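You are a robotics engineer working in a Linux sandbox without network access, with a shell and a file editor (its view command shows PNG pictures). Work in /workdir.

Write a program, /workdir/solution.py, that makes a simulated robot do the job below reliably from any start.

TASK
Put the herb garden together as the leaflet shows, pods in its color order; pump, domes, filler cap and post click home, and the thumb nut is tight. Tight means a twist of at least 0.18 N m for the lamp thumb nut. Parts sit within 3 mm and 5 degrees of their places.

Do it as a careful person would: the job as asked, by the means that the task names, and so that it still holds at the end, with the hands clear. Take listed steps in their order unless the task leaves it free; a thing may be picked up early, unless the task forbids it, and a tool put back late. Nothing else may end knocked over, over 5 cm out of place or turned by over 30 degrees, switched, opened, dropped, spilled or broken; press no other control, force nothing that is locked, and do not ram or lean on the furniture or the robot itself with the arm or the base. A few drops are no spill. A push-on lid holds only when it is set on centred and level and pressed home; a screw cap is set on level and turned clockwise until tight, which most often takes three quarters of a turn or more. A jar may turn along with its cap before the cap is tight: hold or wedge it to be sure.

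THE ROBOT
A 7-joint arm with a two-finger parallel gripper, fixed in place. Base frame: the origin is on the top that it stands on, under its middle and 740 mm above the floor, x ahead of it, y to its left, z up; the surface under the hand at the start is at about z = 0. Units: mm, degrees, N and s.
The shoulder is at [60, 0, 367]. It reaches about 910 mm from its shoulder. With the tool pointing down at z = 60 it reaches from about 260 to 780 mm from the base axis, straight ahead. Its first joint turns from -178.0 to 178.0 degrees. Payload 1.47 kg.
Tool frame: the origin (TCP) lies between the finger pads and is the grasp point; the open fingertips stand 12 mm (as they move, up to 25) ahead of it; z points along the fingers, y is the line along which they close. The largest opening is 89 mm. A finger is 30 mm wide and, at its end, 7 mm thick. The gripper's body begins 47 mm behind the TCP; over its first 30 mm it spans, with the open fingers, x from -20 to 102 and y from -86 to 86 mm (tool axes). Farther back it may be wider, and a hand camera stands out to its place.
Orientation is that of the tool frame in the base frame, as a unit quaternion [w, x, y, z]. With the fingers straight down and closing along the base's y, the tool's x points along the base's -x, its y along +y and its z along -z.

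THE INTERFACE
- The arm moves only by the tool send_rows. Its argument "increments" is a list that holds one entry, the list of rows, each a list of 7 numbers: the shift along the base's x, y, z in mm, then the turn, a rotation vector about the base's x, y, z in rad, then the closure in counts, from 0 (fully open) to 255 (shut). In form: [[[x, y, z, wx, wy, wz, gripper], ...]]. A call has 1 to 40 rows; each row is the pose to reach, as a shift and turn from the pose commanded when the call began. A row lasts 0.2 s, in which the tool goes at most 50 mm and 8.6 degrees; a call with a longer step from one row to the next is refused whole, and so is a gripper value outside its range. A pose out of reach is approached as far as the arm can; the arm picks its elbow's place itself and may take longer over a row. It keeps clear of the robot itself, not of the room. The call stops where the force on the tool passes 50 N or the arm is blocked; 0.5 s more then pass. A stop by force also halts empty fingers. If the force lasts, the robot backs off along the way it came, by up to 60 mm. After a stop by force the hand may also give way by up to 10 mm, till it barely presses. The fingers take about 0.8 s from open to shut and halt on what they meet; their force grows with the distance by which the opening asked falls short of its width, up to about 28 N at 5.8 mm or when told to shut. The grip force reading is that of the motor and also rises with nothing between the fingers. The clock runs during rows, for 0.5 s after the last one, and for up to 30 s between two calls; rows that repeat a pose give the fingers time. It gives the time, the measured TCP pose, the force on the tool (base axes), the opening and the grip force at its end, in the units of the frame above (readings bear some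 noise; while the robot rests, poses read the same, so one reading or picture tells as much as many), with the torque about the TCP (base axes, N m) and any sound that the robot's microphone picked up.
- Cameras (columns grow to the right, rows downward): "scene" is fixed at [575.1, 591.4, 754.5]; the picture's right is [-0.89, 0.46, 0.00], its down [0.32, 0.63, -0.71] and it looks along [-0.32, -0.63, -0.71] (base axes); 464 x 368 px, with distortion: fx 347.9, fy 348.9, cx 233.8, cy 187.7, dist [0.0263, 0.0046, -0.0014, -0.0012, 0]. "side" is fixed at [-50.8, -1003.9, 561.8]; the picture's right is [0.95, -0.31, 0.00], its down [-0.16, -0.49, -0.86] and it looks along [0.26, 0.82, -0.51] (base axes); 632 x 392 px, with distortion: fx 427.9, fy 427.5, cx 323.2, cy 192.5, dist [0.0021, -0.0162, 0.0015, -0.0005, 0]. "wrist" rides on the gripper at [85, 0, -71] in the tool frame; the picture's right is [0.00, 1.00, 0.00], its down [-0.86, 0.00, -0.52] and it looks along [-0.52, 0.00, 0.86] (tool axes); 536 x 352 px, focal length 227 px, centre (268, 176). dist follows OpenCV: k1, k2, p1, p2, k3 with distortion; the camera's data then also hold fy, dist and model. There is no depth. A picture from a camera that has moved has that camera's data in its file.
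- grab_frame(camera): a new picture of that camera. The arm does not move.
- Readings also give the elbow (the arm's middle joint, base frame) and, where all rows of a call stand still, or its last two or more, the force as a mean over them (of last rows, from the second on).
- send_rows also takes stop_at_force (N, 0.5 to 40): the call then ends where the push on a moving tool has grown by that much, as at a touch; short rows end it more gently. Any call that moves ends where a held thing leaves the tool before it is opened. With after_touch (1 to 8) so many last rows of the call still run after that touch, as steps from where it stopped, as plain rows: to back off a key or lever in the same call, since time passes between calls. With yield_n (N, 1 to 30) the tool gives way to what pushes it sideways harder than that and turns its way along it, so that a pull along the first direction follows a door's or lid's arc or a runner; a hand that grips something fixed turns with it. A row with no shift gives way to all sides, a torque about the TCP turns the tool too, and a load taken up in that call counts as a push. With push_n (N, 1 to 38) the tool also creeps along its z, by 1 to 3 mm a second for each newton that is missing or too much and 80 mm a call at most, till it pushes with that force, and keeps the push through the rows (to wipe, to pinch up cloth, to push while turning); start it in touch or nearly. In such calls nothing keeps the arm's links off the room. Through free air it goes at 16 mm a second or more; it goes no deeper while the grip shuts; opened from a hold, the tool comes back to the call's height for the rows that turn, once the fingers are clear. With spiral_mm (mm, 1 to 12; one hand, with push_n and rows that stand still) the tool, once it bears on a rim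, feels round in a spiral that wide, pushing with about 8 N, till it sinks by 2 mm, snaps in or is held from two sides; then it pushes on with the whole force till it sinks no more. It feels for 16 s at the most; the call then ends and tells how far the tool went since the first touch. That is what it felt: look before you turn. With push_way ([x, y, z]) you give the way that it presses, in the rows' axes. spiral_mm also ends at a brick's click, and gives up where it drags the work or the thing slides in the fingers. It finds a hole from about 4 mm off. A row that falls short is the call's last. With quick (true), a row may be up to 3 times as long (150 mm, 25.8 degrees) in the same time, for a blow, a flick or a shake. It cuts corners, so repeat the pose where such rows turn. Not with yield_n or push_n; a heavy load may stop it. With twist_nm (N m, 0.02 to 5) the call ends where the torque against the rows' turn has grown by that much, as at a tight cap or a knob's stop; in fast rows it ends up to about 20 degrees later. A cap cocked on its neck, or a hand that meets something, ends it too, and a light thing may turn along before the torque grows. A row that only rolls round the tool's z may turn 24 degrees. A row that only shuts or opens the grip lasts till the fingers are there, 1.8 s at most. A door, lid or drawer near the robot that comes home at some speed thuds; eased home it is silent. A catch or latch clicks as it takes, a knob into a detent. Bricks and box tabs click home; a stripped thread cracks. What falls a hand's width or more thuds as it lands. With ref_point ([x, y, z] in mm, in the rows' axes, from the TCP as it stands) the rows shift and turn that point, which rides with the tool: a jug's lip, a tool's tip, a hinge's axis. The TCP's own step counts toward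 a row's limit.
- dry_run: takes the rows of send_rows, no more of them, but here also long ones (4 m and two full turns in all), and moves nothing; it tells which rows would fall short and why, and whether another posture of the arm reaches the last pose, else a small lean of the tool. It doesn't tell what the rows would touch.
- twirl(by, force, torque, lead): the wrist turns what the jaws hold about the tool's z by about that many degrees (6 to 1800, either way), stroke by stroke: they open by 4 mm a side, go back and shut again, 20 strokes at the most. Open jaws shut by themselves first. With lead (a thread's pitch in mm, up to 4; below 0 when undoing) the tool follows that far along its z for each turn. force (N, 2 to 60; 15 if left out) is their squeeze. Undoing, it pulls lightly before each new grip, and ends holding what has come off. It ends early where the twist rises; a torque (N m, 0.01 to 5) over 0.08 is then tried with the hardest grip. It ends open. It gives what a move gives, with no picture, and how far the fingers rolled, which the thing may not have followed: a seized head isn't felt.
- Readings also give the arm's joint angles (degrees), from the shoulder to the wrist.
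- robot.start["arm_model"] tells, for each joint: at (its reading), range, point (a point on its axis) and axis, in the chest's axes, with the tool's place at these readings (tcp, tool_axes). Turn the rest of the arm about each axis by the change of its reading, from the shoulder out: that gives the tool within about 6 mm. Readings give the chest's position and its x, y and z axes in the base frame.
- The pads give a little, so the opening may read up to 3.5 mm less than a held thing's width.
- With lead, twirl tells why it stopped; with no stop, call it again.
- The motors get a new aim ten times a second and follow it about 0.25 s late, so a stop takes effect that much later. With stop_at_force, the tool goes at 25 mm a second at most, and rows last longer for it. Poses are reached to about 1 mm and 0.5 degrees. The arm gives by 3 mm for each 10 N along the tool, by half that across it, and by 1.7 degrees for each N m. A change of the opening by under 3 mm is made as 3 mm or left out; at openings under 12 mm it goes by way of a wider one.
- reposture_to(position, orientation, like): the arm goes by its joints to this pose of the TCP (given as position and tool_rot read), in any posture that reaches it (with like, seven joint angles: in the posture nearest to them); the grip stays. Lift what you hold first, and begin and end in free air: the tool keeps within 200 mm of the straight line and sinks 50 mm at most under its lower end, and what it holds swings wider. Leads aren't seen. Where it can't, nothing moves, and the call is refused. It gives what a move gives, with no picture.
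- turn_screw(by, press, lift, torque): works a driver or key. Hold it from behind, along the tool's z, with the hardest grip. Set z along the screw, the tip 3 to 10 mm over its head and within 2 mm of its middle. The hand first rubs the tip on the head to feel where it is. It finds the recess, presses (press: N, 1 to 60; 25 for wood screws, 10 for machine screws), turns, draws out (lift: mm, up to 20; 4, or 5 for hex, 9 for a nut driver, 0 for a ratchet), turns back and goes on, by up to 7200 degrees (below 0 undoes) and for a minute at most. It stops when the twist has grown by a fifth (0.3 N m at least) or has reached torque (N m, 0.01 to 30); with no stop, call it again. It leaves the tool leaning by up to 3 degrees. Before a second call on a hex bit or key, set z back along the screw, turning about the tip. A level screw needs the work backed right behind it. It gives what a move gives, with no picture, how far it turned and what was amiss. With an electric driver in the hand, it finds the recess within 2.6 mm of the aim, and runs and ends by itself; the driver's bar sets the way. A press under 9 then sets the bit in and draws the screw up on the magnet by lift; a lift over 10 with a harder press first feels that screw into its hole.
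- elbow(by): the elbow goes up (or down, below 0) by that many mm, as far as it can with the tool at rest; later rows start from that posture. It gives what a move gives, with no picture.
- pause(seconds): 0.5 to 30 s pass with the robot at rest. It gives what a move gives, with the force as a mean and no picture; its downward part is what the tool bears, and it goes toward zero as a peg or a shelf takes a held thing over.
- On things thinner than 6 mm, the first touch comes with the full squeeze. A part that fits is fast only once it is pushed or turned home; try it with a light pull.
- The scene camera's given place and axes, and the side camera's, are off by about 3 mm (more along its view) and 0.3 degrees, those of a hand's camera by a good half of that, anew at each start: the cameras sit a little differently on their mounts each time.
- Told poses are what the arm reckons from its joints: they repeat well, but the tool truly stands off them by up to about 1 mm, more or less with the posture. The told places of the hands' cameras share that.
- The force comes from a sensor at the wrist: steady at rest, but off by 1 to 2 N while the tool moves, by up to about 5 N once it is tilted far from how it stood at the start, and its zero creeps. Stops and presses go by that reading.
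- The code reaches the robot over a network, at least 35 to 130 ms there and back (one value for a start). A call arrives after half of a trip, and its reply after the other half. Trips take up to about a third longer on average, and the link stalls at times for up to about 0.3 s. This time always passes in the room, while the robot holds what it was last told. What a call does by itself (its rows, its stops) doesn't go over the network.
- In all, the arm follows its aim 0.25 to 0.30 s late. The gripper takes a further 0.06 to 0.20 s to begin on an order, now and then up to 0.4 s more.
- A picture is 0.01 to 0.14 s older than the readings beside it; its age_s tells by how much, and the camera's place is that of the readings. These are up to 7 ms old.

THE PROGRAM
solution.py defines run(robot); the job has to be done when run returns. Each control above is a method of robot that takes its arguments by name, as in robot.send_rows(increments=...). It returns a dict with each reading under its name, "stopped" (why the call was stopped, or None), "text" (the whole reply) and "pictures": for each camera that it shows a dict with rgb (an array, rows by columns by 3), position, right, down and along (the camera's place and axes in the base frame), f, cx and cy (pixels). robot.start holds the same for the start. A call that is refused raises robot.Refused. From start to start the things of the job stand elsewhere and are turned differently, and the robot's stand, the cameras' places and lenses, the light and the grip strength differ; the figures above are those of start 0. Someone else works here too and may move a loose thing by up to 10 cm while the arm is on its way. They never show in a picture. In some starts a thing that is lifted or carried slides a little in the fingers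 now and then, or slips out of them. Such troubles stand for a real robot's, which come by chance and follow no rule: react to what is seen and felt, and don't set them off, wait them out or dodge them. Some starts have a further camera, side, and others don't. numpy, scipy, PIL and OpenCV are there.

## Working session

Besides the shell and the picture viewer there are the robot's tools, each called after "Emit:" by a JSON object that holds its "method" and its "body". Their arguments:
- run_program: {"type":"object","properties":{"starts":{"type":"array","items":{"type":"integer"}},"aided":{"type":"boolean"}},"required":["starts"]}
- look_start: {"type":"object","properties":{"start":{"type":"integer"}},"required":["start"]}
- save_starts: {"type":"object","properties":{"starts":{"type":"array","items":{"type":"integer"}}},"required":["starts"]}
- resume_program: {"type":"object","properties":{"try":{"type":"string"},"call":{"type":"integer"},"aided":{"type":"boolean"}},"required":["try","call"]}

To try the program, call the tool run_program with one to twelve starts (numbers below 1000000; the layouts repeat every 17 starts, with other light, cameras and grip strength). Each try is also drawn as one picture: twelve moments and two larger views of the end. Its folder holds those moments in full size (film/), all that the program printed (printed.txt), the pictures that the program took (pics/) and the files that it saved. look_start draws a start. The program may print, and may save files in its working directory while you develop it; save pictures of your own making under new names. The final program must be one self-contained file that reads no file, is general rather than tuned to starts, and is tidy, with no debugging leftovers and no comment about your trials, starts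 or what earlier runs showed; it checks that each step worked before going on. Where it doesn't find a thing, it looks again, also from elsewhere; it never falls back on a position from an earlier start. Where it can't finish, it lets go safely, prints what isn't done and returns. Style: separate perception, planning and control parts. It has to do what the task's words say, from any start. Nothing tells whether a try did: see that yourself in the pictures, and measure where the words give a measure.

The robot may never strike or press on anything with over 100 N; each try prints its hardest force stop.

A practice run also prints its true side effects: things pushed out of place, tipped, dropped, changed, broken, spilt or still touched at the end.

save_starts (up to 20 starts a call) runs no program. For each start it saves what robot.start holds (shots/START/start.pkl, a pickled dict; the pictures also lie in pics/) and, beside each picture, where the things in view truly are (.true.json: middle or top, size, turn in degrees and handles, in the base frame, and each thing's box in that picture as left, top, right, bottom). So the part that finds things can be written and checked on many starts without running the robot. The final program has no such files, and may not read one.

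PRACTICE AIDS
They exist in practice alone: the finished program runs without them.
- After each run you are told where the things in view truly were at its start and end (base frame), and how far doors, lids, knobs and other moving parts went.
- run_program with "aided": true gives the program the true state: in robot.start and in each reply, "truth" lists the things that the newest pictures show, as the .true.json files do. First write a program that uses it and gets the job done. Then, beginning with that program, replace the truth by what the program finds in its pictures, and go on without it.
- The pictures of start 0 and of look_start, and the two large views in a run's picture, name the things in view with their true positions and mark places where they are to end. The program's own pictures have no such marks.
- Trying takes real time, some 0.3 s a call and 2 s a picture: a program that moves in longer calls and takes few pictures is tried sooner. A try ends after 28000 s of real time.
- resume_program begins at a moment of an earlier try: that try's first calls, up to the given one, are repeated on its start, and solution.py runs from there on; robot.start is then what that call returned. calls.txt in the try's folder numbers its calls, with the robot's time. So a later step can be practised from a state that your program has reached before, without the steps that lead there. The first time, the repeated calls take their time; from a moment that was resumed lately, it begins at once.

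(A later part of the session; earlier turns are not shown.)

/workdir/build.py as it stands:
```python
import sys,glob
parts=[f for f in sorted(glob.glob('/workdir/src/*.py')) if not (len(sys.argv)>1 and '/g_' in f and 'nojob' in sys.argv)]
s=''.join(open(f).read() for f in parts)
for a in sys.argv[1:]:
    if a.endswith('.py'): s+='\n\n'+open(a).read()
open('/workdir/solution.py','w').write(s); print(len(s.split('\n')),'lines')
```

Emit:
{"method": "run_program", "body": {"starts": [261,262,263,265,266,267,268,277]}}

```text
start 261: the program ran to its end; ended at 1400 s after 749 calls; force stops 0; side effects: none; picture: runs/059_start261/film.png
truly, at the start (base frame, mm): herb garden tank middle [263.0, -174.0, 44.0], turned -92.0 degrees; planting deck middle [316.0, 77.0, 18.0], turned 2.0 degrees; grow basket middle [99.0, -266.0, 29.0], turned -121.0 degrees; basil seed pod middle [238.0, -588.0, 32.0], turned -40.0 degrees; grow basket middle [176.0, -498.0, 29.0], turned -116.0 degrees; chive seed pod middle [87.0, -353.0, 32.0], turned 95.0 degrees; grow basket middle [5.0, -627.0, 29.0], turned -113.0 degrees; dill seed pod middle [121.0, -585.0, 32.0], turned -60.0 degrees; grow basket middle [425.0, -586.0, 29.0], turned 104.0 degrees; thyme seed pod middle [238.0, -688.0, 32.0], turned 86.0 degrees; water gauge middle [411.0, -476.0, 57.0], turned -99.0 degrees; grow lamp middle [433.0, -182.0, 12.0], turned -88.0 degrees; water pump middle [174.0, -407.0, 20.0], turned 171.0 degrees; grow dome middle [174.0, 205.0, 19.0], turned -78.0 degrees; grow dome middle [349.0, 248.0, 19.0], turned 77.0 degrees; grow dome middle [527.0, 105.0, 19.0], turned 46.0 degrees
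truly, at the end (base frame, mm): herb garden tank middle [262.0, -173.0, 44.0], turned -92.0 degrees; planting deck middle [245.0, -174.0, 97.0], turned -92.0 degrees; grow basket middle [269.0, -139.0, 79.0], turned -63.0 degrees; basil seed pod middle [269.0, -66.0, 86.0], turned -12.0 degrees; grow basket middle [269.0, -65.0, 79.0], turned -43.0 degrees; chive seed pod middle [269.0, -138.0, 86.0], turned 163.0 degrees; grow basket middle [266.0, -209.0, 79.0], turned 126.0 degrees; dill seed pod middle [266.0, -209.0, 86.0], turned 13.0 degrees; grow basket middle [264.0, -283.0, 79.0], turned -94.0 degrees; thyme seed pod middle [264.0, -284.0, 86.0], turned -40.0 degrees; water gauge middle [213.0, -65.0, 81.0], turned -16.0 degrees; grow lamp middle [293.0, -174.0, 232.0], turned -93.0 degrees; water pump middle [241.0, -173.0, 31.0], turned -92.0 degrees; grow dome middle [264.0, -283.0, 114.0], turned -155.0 degrees; grow dome middle [269.0, -65.0, 114.0], turned 16.0 degrees; grow dome middle [269.0, -139.0, 114.0], turned -31.0 degrees
purple pod: the part has left the fingers
The herb garden is put together.

start 262: the program ran to its end; ended at 1300 s after 701 calls; force stops 0; side effects: none; picture: runs/059_start262/film.png
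truly, at the start (base frame, mm): herb garden tank middle [287.0, -93.0, 44.0], turned -88.0 degrees; planting deck middle [240.0, 169.0, 18.0], turned -3.0 degrees; grow basket middle [247.0, -313.0, 29.0], turned -91.0 degrees; basil seed pod middle [144.0, -401.0, 32.0], turned 59.0 degrees; grow basket middle [208.0, -634.0, 29.0], turned 100.0 degrees; chive seed pod middle [481.0, -461.0, 32.0], turned -76.0 degrees; grow basket middle [117.0, -187.0, 29.0], turned -46.0 degrees; dill seed pod middle [381.0, -624.0, 32.0], turned 76.0 degrees; grow basket middle [412.0, -517.0, 29.0], turned -113.0 degrees; thyme seed pod middle [127.0, -282.0, 32.0], turned -117.0 degrees; water gauge middle [423.0, -380.0, 57.0], turned -79.0 degrees; grow lamp middle [446.0, -121.0, 12.0], turned -92.0 degrees; water pump middle [50.0, -409.0, 20.0], turned -119.0 degrees; grow dome middle [158.0, 322.0, 19.0], turned 104.0 degrees; grow dome middle [237.0, 354.0, 19.0], turned 74.0 degrees; grow dome middle [514.0, 243.0, 19.0], turned -127.0 degrees
truly, at the end (base frame, mm): herb garden tank middle [286.0, -93.0, 44.0], turned -88.0 degrees; planting deck middle [270.0, -93.0, 97.0], turned -87.0 degrees; grow basket middle [286.0, 16.0, 79.0], turned -28.0 degrees; basil seed pod middle [286.0, 16.0, 86.0], turned 137.0 degrees; grow basket middle [294.0, -128.0, 79.0], turned -106.0 degrees; chive seed pod middle [292.0, -56.0, 86.0], turned -73.0 degrees; grow basket middle [297.0, -200.0, 79.0], turned 18.0 degrees; dill seed pod middle [295.0, -129.0, 86.0], turned -9.0 degrees; grow basket middle [291.0, -56.0, 79.0], turned -95.0 degrees; thyme seed pod middle [297.0, -200.0, 86.0], turned -176.0 degrees; water gauge middle [231.0, 13.0, 81.0], turned -18.0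 degrees; grow lamp middle [318.0, -92.0, 232.0], turned -87.0 degrees; water pump middle [265.0, -94.0, 31.0], turned -87.0 degrees; grow dome middle [297.0, -200.0, 114.0], turned -60.0 degrees; grow dome middle [286.0, 16.0, 114.0], turned 18.0 degrees; grow dome middle [294.0, -128.0, 114.0], turned -4.0 degrees
The herb garden is put together.

start 263: the program ran to its end; ended at 1356 s after 762 calls; force stops 0; side effects: none; picture: runs/059_start263/film.png
truly, at the start (base frame, mm): herb garden tank middle [265.0, -230.0, 44.0], turned -96.0 degrees; planting deck middle [280.0, 41.0, 18.0], turned 0.0 degrees; grow basket middle [39.0, -564.0, 29.0], turned -96.0 degrees; basil seed pod middle [305.0, -720.0, 32.0], turned -167.0 degrees; grow basket middle [214.0, -597.0, 29.0], turned 121.0 degrees; chive seed pod middle [325.0, -470.0, 37.0], turned -90.0 degrees; grow basket middle [202.0, -481.0, 29.0], turned 11.0 degrees; dill seed pod middle [207.0, -784.0, 32.0], turned -170.0 degrees; grow basket middle [420.0, -722.0, 29.0], turned -141.0 degrees; thyme seed pod middle [430.0, -632.0, 32.0], turned -16.0 degrees; water gauge middle [406.0, -560.0, 57.0], turned -99.0 degrees; grow lamp middle [446.0, -260.0, 12.0], turned -90.0 degrees; water pump middle [121.0, -464.0, 20.0], turned -175.0 degrees; grow dome middle [431.0, 253.0, 19.0], turned -91.0 degrees; grow dome middle [500.0, 88.0, 19.0], turned 84.0 degrees; grow dome middle [494.0, 178.0, 19.0], turned 115.0 degrees
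truly, at the end (base frame, mm): herb garden tank middle [266.0, -229.0, 44.0], turned -96.0 degrees; planting deck middle [250.0, -228.0, 97.0], turned -96.0 degrees; grow basket middle [277.0, -194.0, 79.0], turned -10.0 degrees; basil seed pod middle [284.0, -125.0, 86.0], turned -7.0 degrees; grow basket middle [268.0, -266.0, 79.0], turned 68.0 degrees; chive seed pod middle [276.0, -195.0, 86.0], turned 116.0 degrees; grow basket middle [284.0, -124.0, 79.0], turned -112.0 degrees; dill seed pod middle [267.0, -267.0, 86.0], turned 158.0 degrees; grow basket middle [261.0, -337.0, 79.0], turned 124.0 degrees; thyme seed pod middle [260.0, -338.0, 86.0], turned 83.0 degrees; water gauge middle [227.0, -117.0, 81.0], turned 30.0 degrees; grow lamp middle [297.0, -233.0, 232.0], turned -97.0 degrees; water pump middle [245.0, -227.0, 31.0], turned -96.0 degrees; grow dome middle [284.0, -124.0, 114.0], turned -113.0 degrees; grow dome middle [277.0, -194.0, 114.0], turned 64.0 degrees; grow dome middle [268.0, -266.0, 114.0], turned 98.0 degrees
lamp: the part has left the fingers
lamp: the jaws shut to 0 mm instead of 32 mm
lamp: the part has left the fingers
The herb garden is put together.

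start 265: the program ran to its end; ended at 1379 s after 766 calls; force stops 0; side effects: none; picture: runs/059_start265/film.png
truly, at the start (base frame, mm): herb garden tank middle [182.0, -276.0, 44.0], turned 8.0 degrees; planting deck middle [302.0, 8.0, 18.0], turned 2.0 degrees; grow basket middle [191.0, -455.0, 29.0], turned 7.0 degrees; basil seed pod middle [251.0, -662.0, 32.0], turned 103.0 degrees; grow basket middle [544.0, -528.0, 29.0], turned 30.0 degrees; chive seed pod middle [192.0, -689.0, 32.0], turned 130.0 degrees; grow basket middle [186.0, -590.0, 29.0], turned 6.0 degrees; dill seed pod middle [381.0, -745.0, 32.0], turned -32.0 degrees; grow basket middle [-16.0, -572.0, 29.0], turned 151.0 degrees; thyme seed pod middle [255.0, -499.0, 32.0], turned 27.0 degrees; water gauge middle [412.0, -519.0, 57.0], turned -79.0 degrees; grow lamp middle [427.0, -259.0, 12.0], turned -94.0 degrees; water pump middle [101.0, -492.0, 20.0], turned 81.0 degrees; grow dome middle [232.0, 214.0, 19.0], turned -45.0 degrees; grow dome middle [195.0, -124.0, 19.0], turned 100.0 degrees; grow dome middle [322.0, 143.0, 19.0], turned 29.0 degrees
truly, at the end (base frame, mm): herb garden tank middle [182.0, -275.0, 44.0], turned 8.0 degrees; planting deck middle [184.0, -292.0, 97.0], turned 8.0 degrees; grow basket middle [73.0, -286.0, 79.0], turned 151.0 degrees; basil seed pod middle [73.0, -285.0, 86.0], turned 67.0 degrees; grow basket middle [289.0, -255.0, 79.0], turned -37.0 degrees; chive seed pod middle [143.0, -276.0, 86.0], turned -72.0 degrees; grow basket middle [217.0, -266.0, 79.0], turned -78.0 degrees; dill seed pod middle [217.0, -265.0, 86.0], turned 140.0 degrees; grow basket middle [144.0, -275.0, 79.0], turned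 -35.0 degrees; thyme seed pod middle [289.0, -256.0, 86.0], turned -54.0 degrees; water gauge middle [81.0, -343.0, 81.0], turned -88.0 degrees; grow lamp middle [177.0, -244.0, 232.0], turned 7.0 degrees; water pump middle [185.0, -296.0, 31.0], turned 7.0 degrees; grow dome middle [217.0, -266.0, 114.0], turned -112.0 degrees; grow dome middle [289.0, -255.0, 114.0], turned 78.0 degrees; grow dome middle [144.0, -275.0, 114.0], turned 37.0 degrees
The herb garden is put together.

start 266: the program ran to its end; ended at 1379 s after 774 calls; force stops 0; side effects: none; picture: runs/059_start266/film.png
truly, at the start (base frame, mm): herb garden tank middle [327.0, 64.0, 44.0], turned -46.0 degrees; planting deck middle [176.0, 256.0, 18.0], turned 46.0 degrees; grow basket middle [406.0, -166.0, 29.0], turned 99.0 degrees; basil seed pod middle [558.0, -258.0, 32.0], turned -74.0 degrees; grow basket middle [750.0, -330.0, 29.0], turned -139.0 degrees; chive seed pod middle [619.0, -357.0, 32.0], turned 105.0 degrees; grow basket middle [748.0, 53.0, 29.0], turned 110.0 degrees; dill seed pod middle [452.0, -233.0, 32.0], turned 65.0 degrees; grow basket middle [695.0, -265.0, 29.0], turned -72.0 degrees; thyme seed pod middle [592.0, 52.0, 32.0], turned -41.0 degrees; water gauge middle [670.0, -65.0, 57.0], turned -43.0 degrees; grow lamp middle [463.0, 159.0, 12.0], turned -43.0 degrees; water pump middle [512.0, -209.0, 20.0], turned -40.0 degrees; grow dome middle [144.0, 380.0, 19.0], turned -47.0 degrees; grow dome middle [303.0, 454.0, 19.0], turned 139.0 degrees; grow dome middle [22.0, 303.0, 19.0], turned -170.0 degrees
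truly, at the end (base frame, mm): herb garden tank middle [327.0, 64.0, 44.0], turned -46.0 degrees; planting deck middle [316.0, 54.0, 97.0], turned -46.0 degrees; grow basket middle [257.0, 148.0, 79.0], turned -157.0 degrees; basil seed pod middle [257.0, 149.0, 86.0], turned 121.0 degrees; grow basket middle [407.0, -9.0, 79.0], turned 160.0 degrees; chive seed pod middle [307.0, 95.0, 86.0], turned 45.0 degrees; grow basket middle [358.0, 43.0, 79.0], turned 124.0 degrees; dill seed pod middle [359.0, 43.0, 86.0], turned 78.0 degrees; grow basket middle [307.0, 95.0, 79.0], turned -39.0 degrees; thyme seed pod middle [408.0, -9.0, 86.0], turned 46.0 degrees; water gauge middle [216.0, 108.0, 81.0], turned 72.0 degrees; grow lamp middle [350.0, 87.0, 232.0], turned -47.0 degrees; water pump middle [312.0, 50.0, 31.0], turned -46.0 degrees; grow dome middle [257.0, 148.0, 114.0], turned -78.0 degrees; grow dome middle [407.0, -9.0, 114.0], turned 111.0 degrees; grow dome middle [307.0, 95.0, 114.0], turned 168.0 degrees
basket 2: the jaws shut to 0 mm instead of 40 mm
The herb garden is put together.

start 267: the program ran to its end; ended at 1211 s after 669 calls; force stops 0; side effects: none; picture: runs/059_start267/film.png
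truly, at the start (base frame, mm): herb garden tank middle [264.0, -197.0, 44.0], turned -81.0 degrees; planting deck middle [315.0, 65.0, 18.0], turned 0.0 degrees; grow basket middle [172.0, -507.0, 29.0], turned 177.0 degrees; basil seed pod middle [121.0, -253.0, 32.0], turned 21.0 degrees; grow basket middle [541.0, -539.0, 29.0], turned -27.0 degrees; chive seed pod middle [316.0, -690.0, 32.0], turned 52.0 degrees; grow basket middle [87.0, -502.0, 29.0], turned 60.0 degrees; dill seed pod middle [201.0, -602.0, 32.0], turned -1.0 degrees; grow basket middle [469.0, -627.0, 29.0], turned 95.0 degrees; thyme seed pod middle [231.0, -530.0, 32.0], turned 179.0 degrees; water gauge middle [398.0, -533.0, 57.0], turned -90.0 degrees; grow lamp middle [440.0, -182.0, 12.0], turned -87.0 degrees; water pump middle [208.0, -424.0, 20.0], turned 125.0 degrees; grow dome middle [470.0, 218.0, 19.0], turned 78.0 degrees; grow dome middle [234.0, 275.0, 19.0], turned -144.0 degrees; grow dome middle [396.0, 182.0, 19.0], turned -76.0 degrees
truly, at the end (base frame, mm): herb garden tank middle [264.0, -196.0, 44.0], turned -81.0 degrees; planting deck middle [248.0, -199.0, 97.0], turned -81.0 degrees; grow basket middle [264.0, -159.0, 79.0], turned -83.0 degrees; basil seed pod middle [253.0, -87.0, 86.0], turned 76.0 degrees; grow basket middle [275.0, -230.0, 79.0], turned -164.0 degrees; chive seed pod middle [265.0, -160.0, 86.0], turned -58.0 degrees; grow basket middle [253.0, -88.0, 79.0], turned 114.0 degrees; dill seed pod middle [275.0, -230.0, 86.0], turned -27.0 degrees; grow basket middle [288.0, -303.0, 79.0], turned 179.0 degrees; thyme seed pod middle [288.0, -303.0, 86.0], turned -97.0 degrees; water gauge middle [196.0, -98.0, 81.0], turned 40.0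 degrees; grow lamp middle [295.0, -191.0, 232.0], turned -82.0 degrees; water pump middle [243.0, -200.0, 31.0], turned -80.0 degrees; grow dome middle [253.0, -88.0, 114.0], turned 27.0 degrees; grow dome middle [275.0, -230.0, 114.0], turned 61.0 degrees; grow dome middle [264.0, -159.0, 114.0], turned 174.0 degrees
The herb garden is put together.

start 268: the program ran to its end; ended at 1287 s after 704 calls; force stops 0; side effects: none; picture: runs/059_start268/film.png
truly, at the start (base frame, mm): herb garden tank middle [135.0, -247.0, 44.0], turned -170.0 degrees; planting deck middle [327.0, 87.0, 18.0], turned -1.0 degrees; grow basket middle [195.0, -501.0, 29.0], turned 179.0 degrees; basil seed pod middle [43.0, -398.0, 32.0], turned -16.0 degrees; grow basket middle [561.0, -459.0, 29.0], turned 172.0 degrees; chive seed pod middle [280.0, -711.0, 32.0], turned -174.0 degrees; grow basket middle [163.0, -588.0, 29.0], turned -120.0 degrees; dill seed pod middle [490.0, -538.0, 32.0], turned -12.0 degrees; grow basket middle [248.0, -651.0, 29.0], turned -84.0 degrees; thyme seed pod middle [53.0, -702.0, 32.0], turned -180.0 degrees; water gauge middle [413.0, -509.0, 57.0], turned -83.0 degrees; grow lamp middle [399.0, -239.0, 12.0], turned -92.0 degrees; water pump middle [177.0, -413.0, 20.0], turned 65.0 degrees; grow dome middle [391.0, -57.0, 19.0], turned -103.0 degrees; grow dome middle [236.0, 287.0, 19.0], turned 34.0 degrees; grow dome middle [340.0, 228.0, 19.0], turned 159.0 degrees
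truly, at the end (base frame, mm): herb garden tank middle [135.0, -246.0, 44.0], turned -170.0 degrees; planting deck middle [132.0, -230.0, 97.0], turned -170.0 degrees; grow basket middle [243.0, -233.0, 79.0], turned -171.0 degrees; basil seed pod middle [243.0, -234.0, 86.0], turned -35.0 degrees; grow basket middle [30.0, -272.0, 79.0], turned 92.0 degrees; chive seed pod middle [172.0, -247.0, 86.0], turned 77.0 degrees; grow basket middle [173.0, -246.0, 79.0], turned -80.0 degrees; dill seed pod middle [101.0, -258.0, 86.0], turned 59.0 degrees; grow basket middle [101.0, -259.0, 79.0], turned -43.0 degrees; thyme seed pod middle [29.0, -271.0, 86.0], turned -65.0 degrees; water gauge middle [232.0, -177.0, 81.0], turned -62.0 degrees; grow lamp middle [141.0, -278.0, 232.0], turned -170.0 degrees; water pump middle [131.0, -226.0, 31.0], turned 11.0 degrees; grow dome middle [30.0, -272.0, 114.0], turned -17.0 degrees; grow dome middle [101.0, -259.0, 114.0], turned 15.0 degrees; grow dome middle [173.0, -246.0, 114.0], turned 140.0 degrees
The herb garden is put together.

start 277: the program ran to its end; ended at 1278 s after 734 calls; force stops 0; side effects: none; picture: runs/059_start277/film.png
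truly, at the start (base frame, mm): herb garden tank middle [390.0, -10.0, 44.0], turned -53.0 degrees; planting deck middle [247.0, 198.0, 18.0], turned 45.0 degrees; grow basket middle [577.0, -480.0, 29.0], turned -89.0 degrees; basil seed pod middle [688.0, -387.0, 32.0], turned -153.0 degrees; grow basket middle [544.0, -322.0, 29.0], turned 144.0 degrees; chive seed pod middle [848.0, -75.0, 32.0], turned 7.0 degrees; grow basket middle [481.0, -377.0, 29.0], turned 79.0 degrees; dill seed pod middle [579.0, -238.0, 32.0], turned 128.0 degrees; grow basket middle [825.0, -186.0, 29.0], turned 96.0 degrees; thyme seed pod middle [387.0, -247.0, 32.0], turned 11.0 degrees; water gauge middle [727.0, -146.0, 57.0], turned -59.0 degrees; grow lamp middle [536.0, 89.0, 12.0], turned -45.0 degrees; water pump middle [284.0, -172.0, 20.0], turned 100.0 degrees; grow dome middle [80.0, 248.0, 19.0], turned -67.0 degrees; grow dome middle [86.0, 367.0, 19.0], turned 81.0 degrees; grow dome middle [169.0, 306.0, 19.0], turned -56.0 degrees
truly, at the end (base frame, mm): herb garden tank middle [390.0, -10.0, 44.0], turned -53.0 degrees; planting deck middle [376.0, -20.0, 97.0], turned -53.0 degrees; grow basket middle [416.0, -36.0, 79.0], turned -52.0 degrees; basil seed pod middle [328.0, 80.0, 86.0], turned 3.0 degrees; grow basket middle [373.0, 22.0, 79.0], turned 76.0 degrees; chive seed pod middle [373.0, 22.0, 86.0], turned 134.0 degrees; grow basket middle [329.0, 80.0, 79.0], turned 84.0 degrees; dill seed pod middle [418.0, -36.0, 86.0], turned 75.0 degrees; grow basket middle [460.0, -93.0, 79.0], turned 174.0 degrees; thyme seed pod middle [460.0, -92.0, 86.0], turned -135.0 degrees; water gauge middle [284.0, 45.0, 81.0], turned 64.0 degrees; grow lamp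 middle [415.0, 9.0, 232.0], turned -54.0 degrees; water pump middle [373.0, -22.0, 31.0], turned 127.0 degrees; grow dome middle [460.0, -93.0, 114.0], turned 180.0 degrees; grow dome middle [373.0, 22.0, 114.0], turned -47.0 degrees; grow dome middle [416.0, -36.0, 114.0], turned -169.0 degrees
pump: the jaws shut to 0 mm instead of 52 mm
The herb garden is put together.
```

```bash
cd /workdir && diff -rq src backup/src_058; python3 build.py && python3 lint.py; wc -l solution.py; grep -n "open(\|imwrite\|pickle\|truth" solution.py | head
```

```text
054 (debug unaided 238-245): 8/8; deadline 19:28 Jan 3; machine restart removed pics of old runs
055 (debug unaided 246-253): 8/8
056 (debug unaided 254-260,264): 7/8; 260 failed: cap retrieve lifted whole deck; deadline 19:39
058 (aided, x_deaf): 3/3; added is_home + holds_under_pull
3021 lines
unused run 3007
unused local to_open {'step'}
attrs never read set()
long []
no doc ['__init__', '__init__', '__init__', '__init__', '__init__', '__init__', '_read']
['def to_open(scene, part, step, bound):']
3020 solution.py
2224:def to_open(scene, part, step, bound):
```

```bash
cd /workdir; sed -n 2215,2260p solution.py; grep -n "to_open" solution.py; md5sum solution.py
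```

```text
    for rest in side_rests(part.kind):
        for spot in free_spots(scene, part, rest, 2):
            transfer = plan_transfer(scene, part, grips_of(part.kind, ALL_TILTS, True), [spot], bound)
            if transfer and leads_on(spot):
                return transfer
    return None


def to_open(scene, part, step, bound):
    """The best transfer of a part, as it lies, into the open in the middle of the arm's reach."""
    rest = part.kind.rests[part.rest]
    spots = [spot for spot in free_spots(scene, part, rest, 2) if apart(spot.pose, part.pose) > 60]
    return (plan_transfer(scene, part, grips_of(part.kind, ALL_TILTS, True), spots, bound)
            or plan_transfer(scene, part, pinches(part) if part.kind.topples else [], spots, bound))


def plan_step(scene, step, parts):
    """The first transfer on the easiest way of bringing one of some parts to a step's seat; None if there is none."""
    parts, best = sorted(parts, key=lambda part: abs(np.linalg.norm(part.middle - SHOULDER) - 550)), None
    if not parts or not any(plan_put(scene.without(parts[0]), step.kind, grip, step.target)
                            for grip in grips_of(step.kind, TILTS)):
        return None
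    for plan, good_enough in ((to_seat, 0), (to_stand, EASY), (to_side, np.inf), (to_open, np.inf)):
        for part in parts if best is None or best.strain > good_enough else ():
            best = plan(scene, part, step, best.strain - 0.15 if best else np.inf) or best
    return best


def plan_aside(scene, part, grip, origin):
    """A target at which a held part can be got rid of: in the holder, on a free spot, or at the pose it was taken
    from. None if there is none."""
    targets = [spot for rest in (np.eye(4), *side_rests(part.kind)) for spot in free_spots(scene, part, rest, 8)]
    targets.append(Target(origin, [scene.top], LIFT, is_seat=False))
    for holder in scene.all_of(HOLDER) if part.kind is GAUGE else ():
        targets.insert(0, Target(holder.pose @ IN_HOLDER[GAUGE], [holder], LIFT, is_seat=False))
    return next((target for bound in (2.4, np.inf) for target in targets
                 if plan_put(scene, part.kind, grip, target, bound)), None)


def plan_touch(scene, step):
    """The stop at which the fingertips lie on the top of a part in its seat; None if there is none."""
    opening, height = CROWNS[step.kind]
    scene = scene.without(step.part)
    best, bound = None, np.inf
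    for tilt, heading in itertools.product(TILTS, (0, 90) if step.kind.period == 180 else (0,)):
2224:def to_open(scene, part, step, bound):
2238:    for plan, good_enough in ((to_seat, 0), (to_stand, EASY), (to_side, np.inf), (to_open, np.inf)):
3473b00fdc4b4d763ccefc5c01414d03  solution.py
```

```bash
cd /workdir && sed -n 1,140p solution.py
```

```text
"""Assembles the herb garden kit as its leaflet shows.

Parts of this file:
  1. geometry    poses and the shapes of the kit's parts
  2. perception  finding and measuring parts in the hand camera's pictures
  3. planning    arm kinematics, collision checks, choice of grasps and views
  4. control     moves, grips and guarded pushes
  5. job         the leaflet's steps, each with its check

Units are mm and N; angles are in degrees unless a name says otherwise.
A pose is a 4 x 4 matrix in the robot's base frame.
"""
import copy
import functools
import heapq
import itertools

import cv2
import numpy as np
from scipy.spatial.transform import Rotation


# =============================================================================
# 1. Geometry
# =============================================================================

UP = np.array([0.0, 0.0, 1.0])


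def turn(axis, degrees):
    """Rotation matrix about one of the axes 'x', 'y', 'z'."""
    c, s = np.cos(np.radians(degrees)), np.sin(np.radians(degrees))
    i, j = {"x": (1, 2), "y": (2, 0), "z": (0, 1)}[axis]
    rot = np.eye(3)
    rot[i, i], rot[i, j], rot[j, i], rot[j, j] = c, -s, s, c
    return rot


def pose(place=(0, 0, 0), rot=None):
    out = np.eye(4)
    out[:3, 3] = place
    if rot is not None:
        out[:3, :3] = rot
    return out


def upright(x, y, z=0.0, yaw=0.0):
    return pose((x, y, z), turn("z", yaw))


def inverse(frame):
    return pose(-frame[:3, :3].T @ frame[:3, 3], frame[:3, :3].T)


def carry(frame, points):
    """Points given in a frame, expressed in that frame's parent."""
    return np.asarray(points, float) @ frame[:3, :3].T + frame[:3, 3]


def shifted(frame, by):
    return pose(frame[:3, 3] + by, frame[:3, :3])


def raised(frame, height):
    return shifted(frame, height * UP)


def nudge(twist):
    """Small motion from three shifts (mm) and a rotation vector (degrees)."""
    return pose(twist[:3], cv2.Rodrigues(np.radians(np.asarray(twist[3:6], float)))[0])


def rotvec(rot):
    return Rotation.from_matrix(rot).as_rotvec()


def yaw_of(frame):
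    return float(np.degrees(np.arctan2(frame[1, 0], frame[0, 0])))


def lean_of(frame):
    return float(np.degrees(np.arccos(np.clip(frame[2, 2], -1, 1))))


def wrap(angle, period=360.0):
    return (angle + period / 2) % period - period / 2


def unit(vectors):
    return vectors / np.maximum(np.linalg.norm(vectors, axis=-1, keepdims=True), 1e-9)


def apart(a, b):
    """Level distance between two poses."""
    return float(np.linalg.norm(a[:2, 3] - b[:2, 3]))


def close(a, b, tolerance):
    """Whether two poses lie within a tolerance (mm, and half as many degrees) of each other."""
    error = inverse(a) @ b
    return max(np.linalg.norm(error[:3, 3]), 2 * np.degrees(np.linalg.norm(rotvec(error[:3, :3])))) < tolerance


def span(low, high, step):
    """Evenly spaced values from low to high, at most a step apart."""
    return np.linspace(low, high, int(np.ceil((high - low) / step - 1e-9)) + 1)


class Shape:
    """A thing's model: solids that hide and block, and edges that show in pictures."""

    def __init__(self):
        self.boxes = []     # (middle, half sizes, paint)
        self.cones = []     # (x, y, r0, z0, r1, z1, paint), upright frustums
        self.limbs = []     # the cones whose outline counts as an edge
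        self.fillets = []   # (radius, z, rounding), the rounded rims of tops about the z axis
        self.bores = []     # (x, y, radius, z), mouths of holes
        self.points = np.zeros((0, 3))
        self.tangents = np.zeros((0, 3))
        self.backs = np.zeros((0, 3))   # an edge shows only while the face with this normal is turned away
        self.paint = None

    def painted(self, paint):
        """Sets the paint of the solids that follow."""
        self.paint = paint
        return self

    def box(self, length, width, z0, z1, x=0.0, y=0.0):
        self.boxes.append((np.array([x, y, (z0 + z1) / 2]), np.array([length, width, z1 - z0]) / 2, self.paint))
        return self

    def cone(self, r0, z0, r1, z1, x=0.0, y=0.0, limb=0):
        self.cones.append((x, y, r0, z0, r1, z1, self.paint))
        if limb:
            self.limbs.append((x, y, r0, z0, r1, z1, limb))
        return self

    def fillet(self, radius, z, rounding):
        self.fillets.append((radius, z, rounding))
        return self
```

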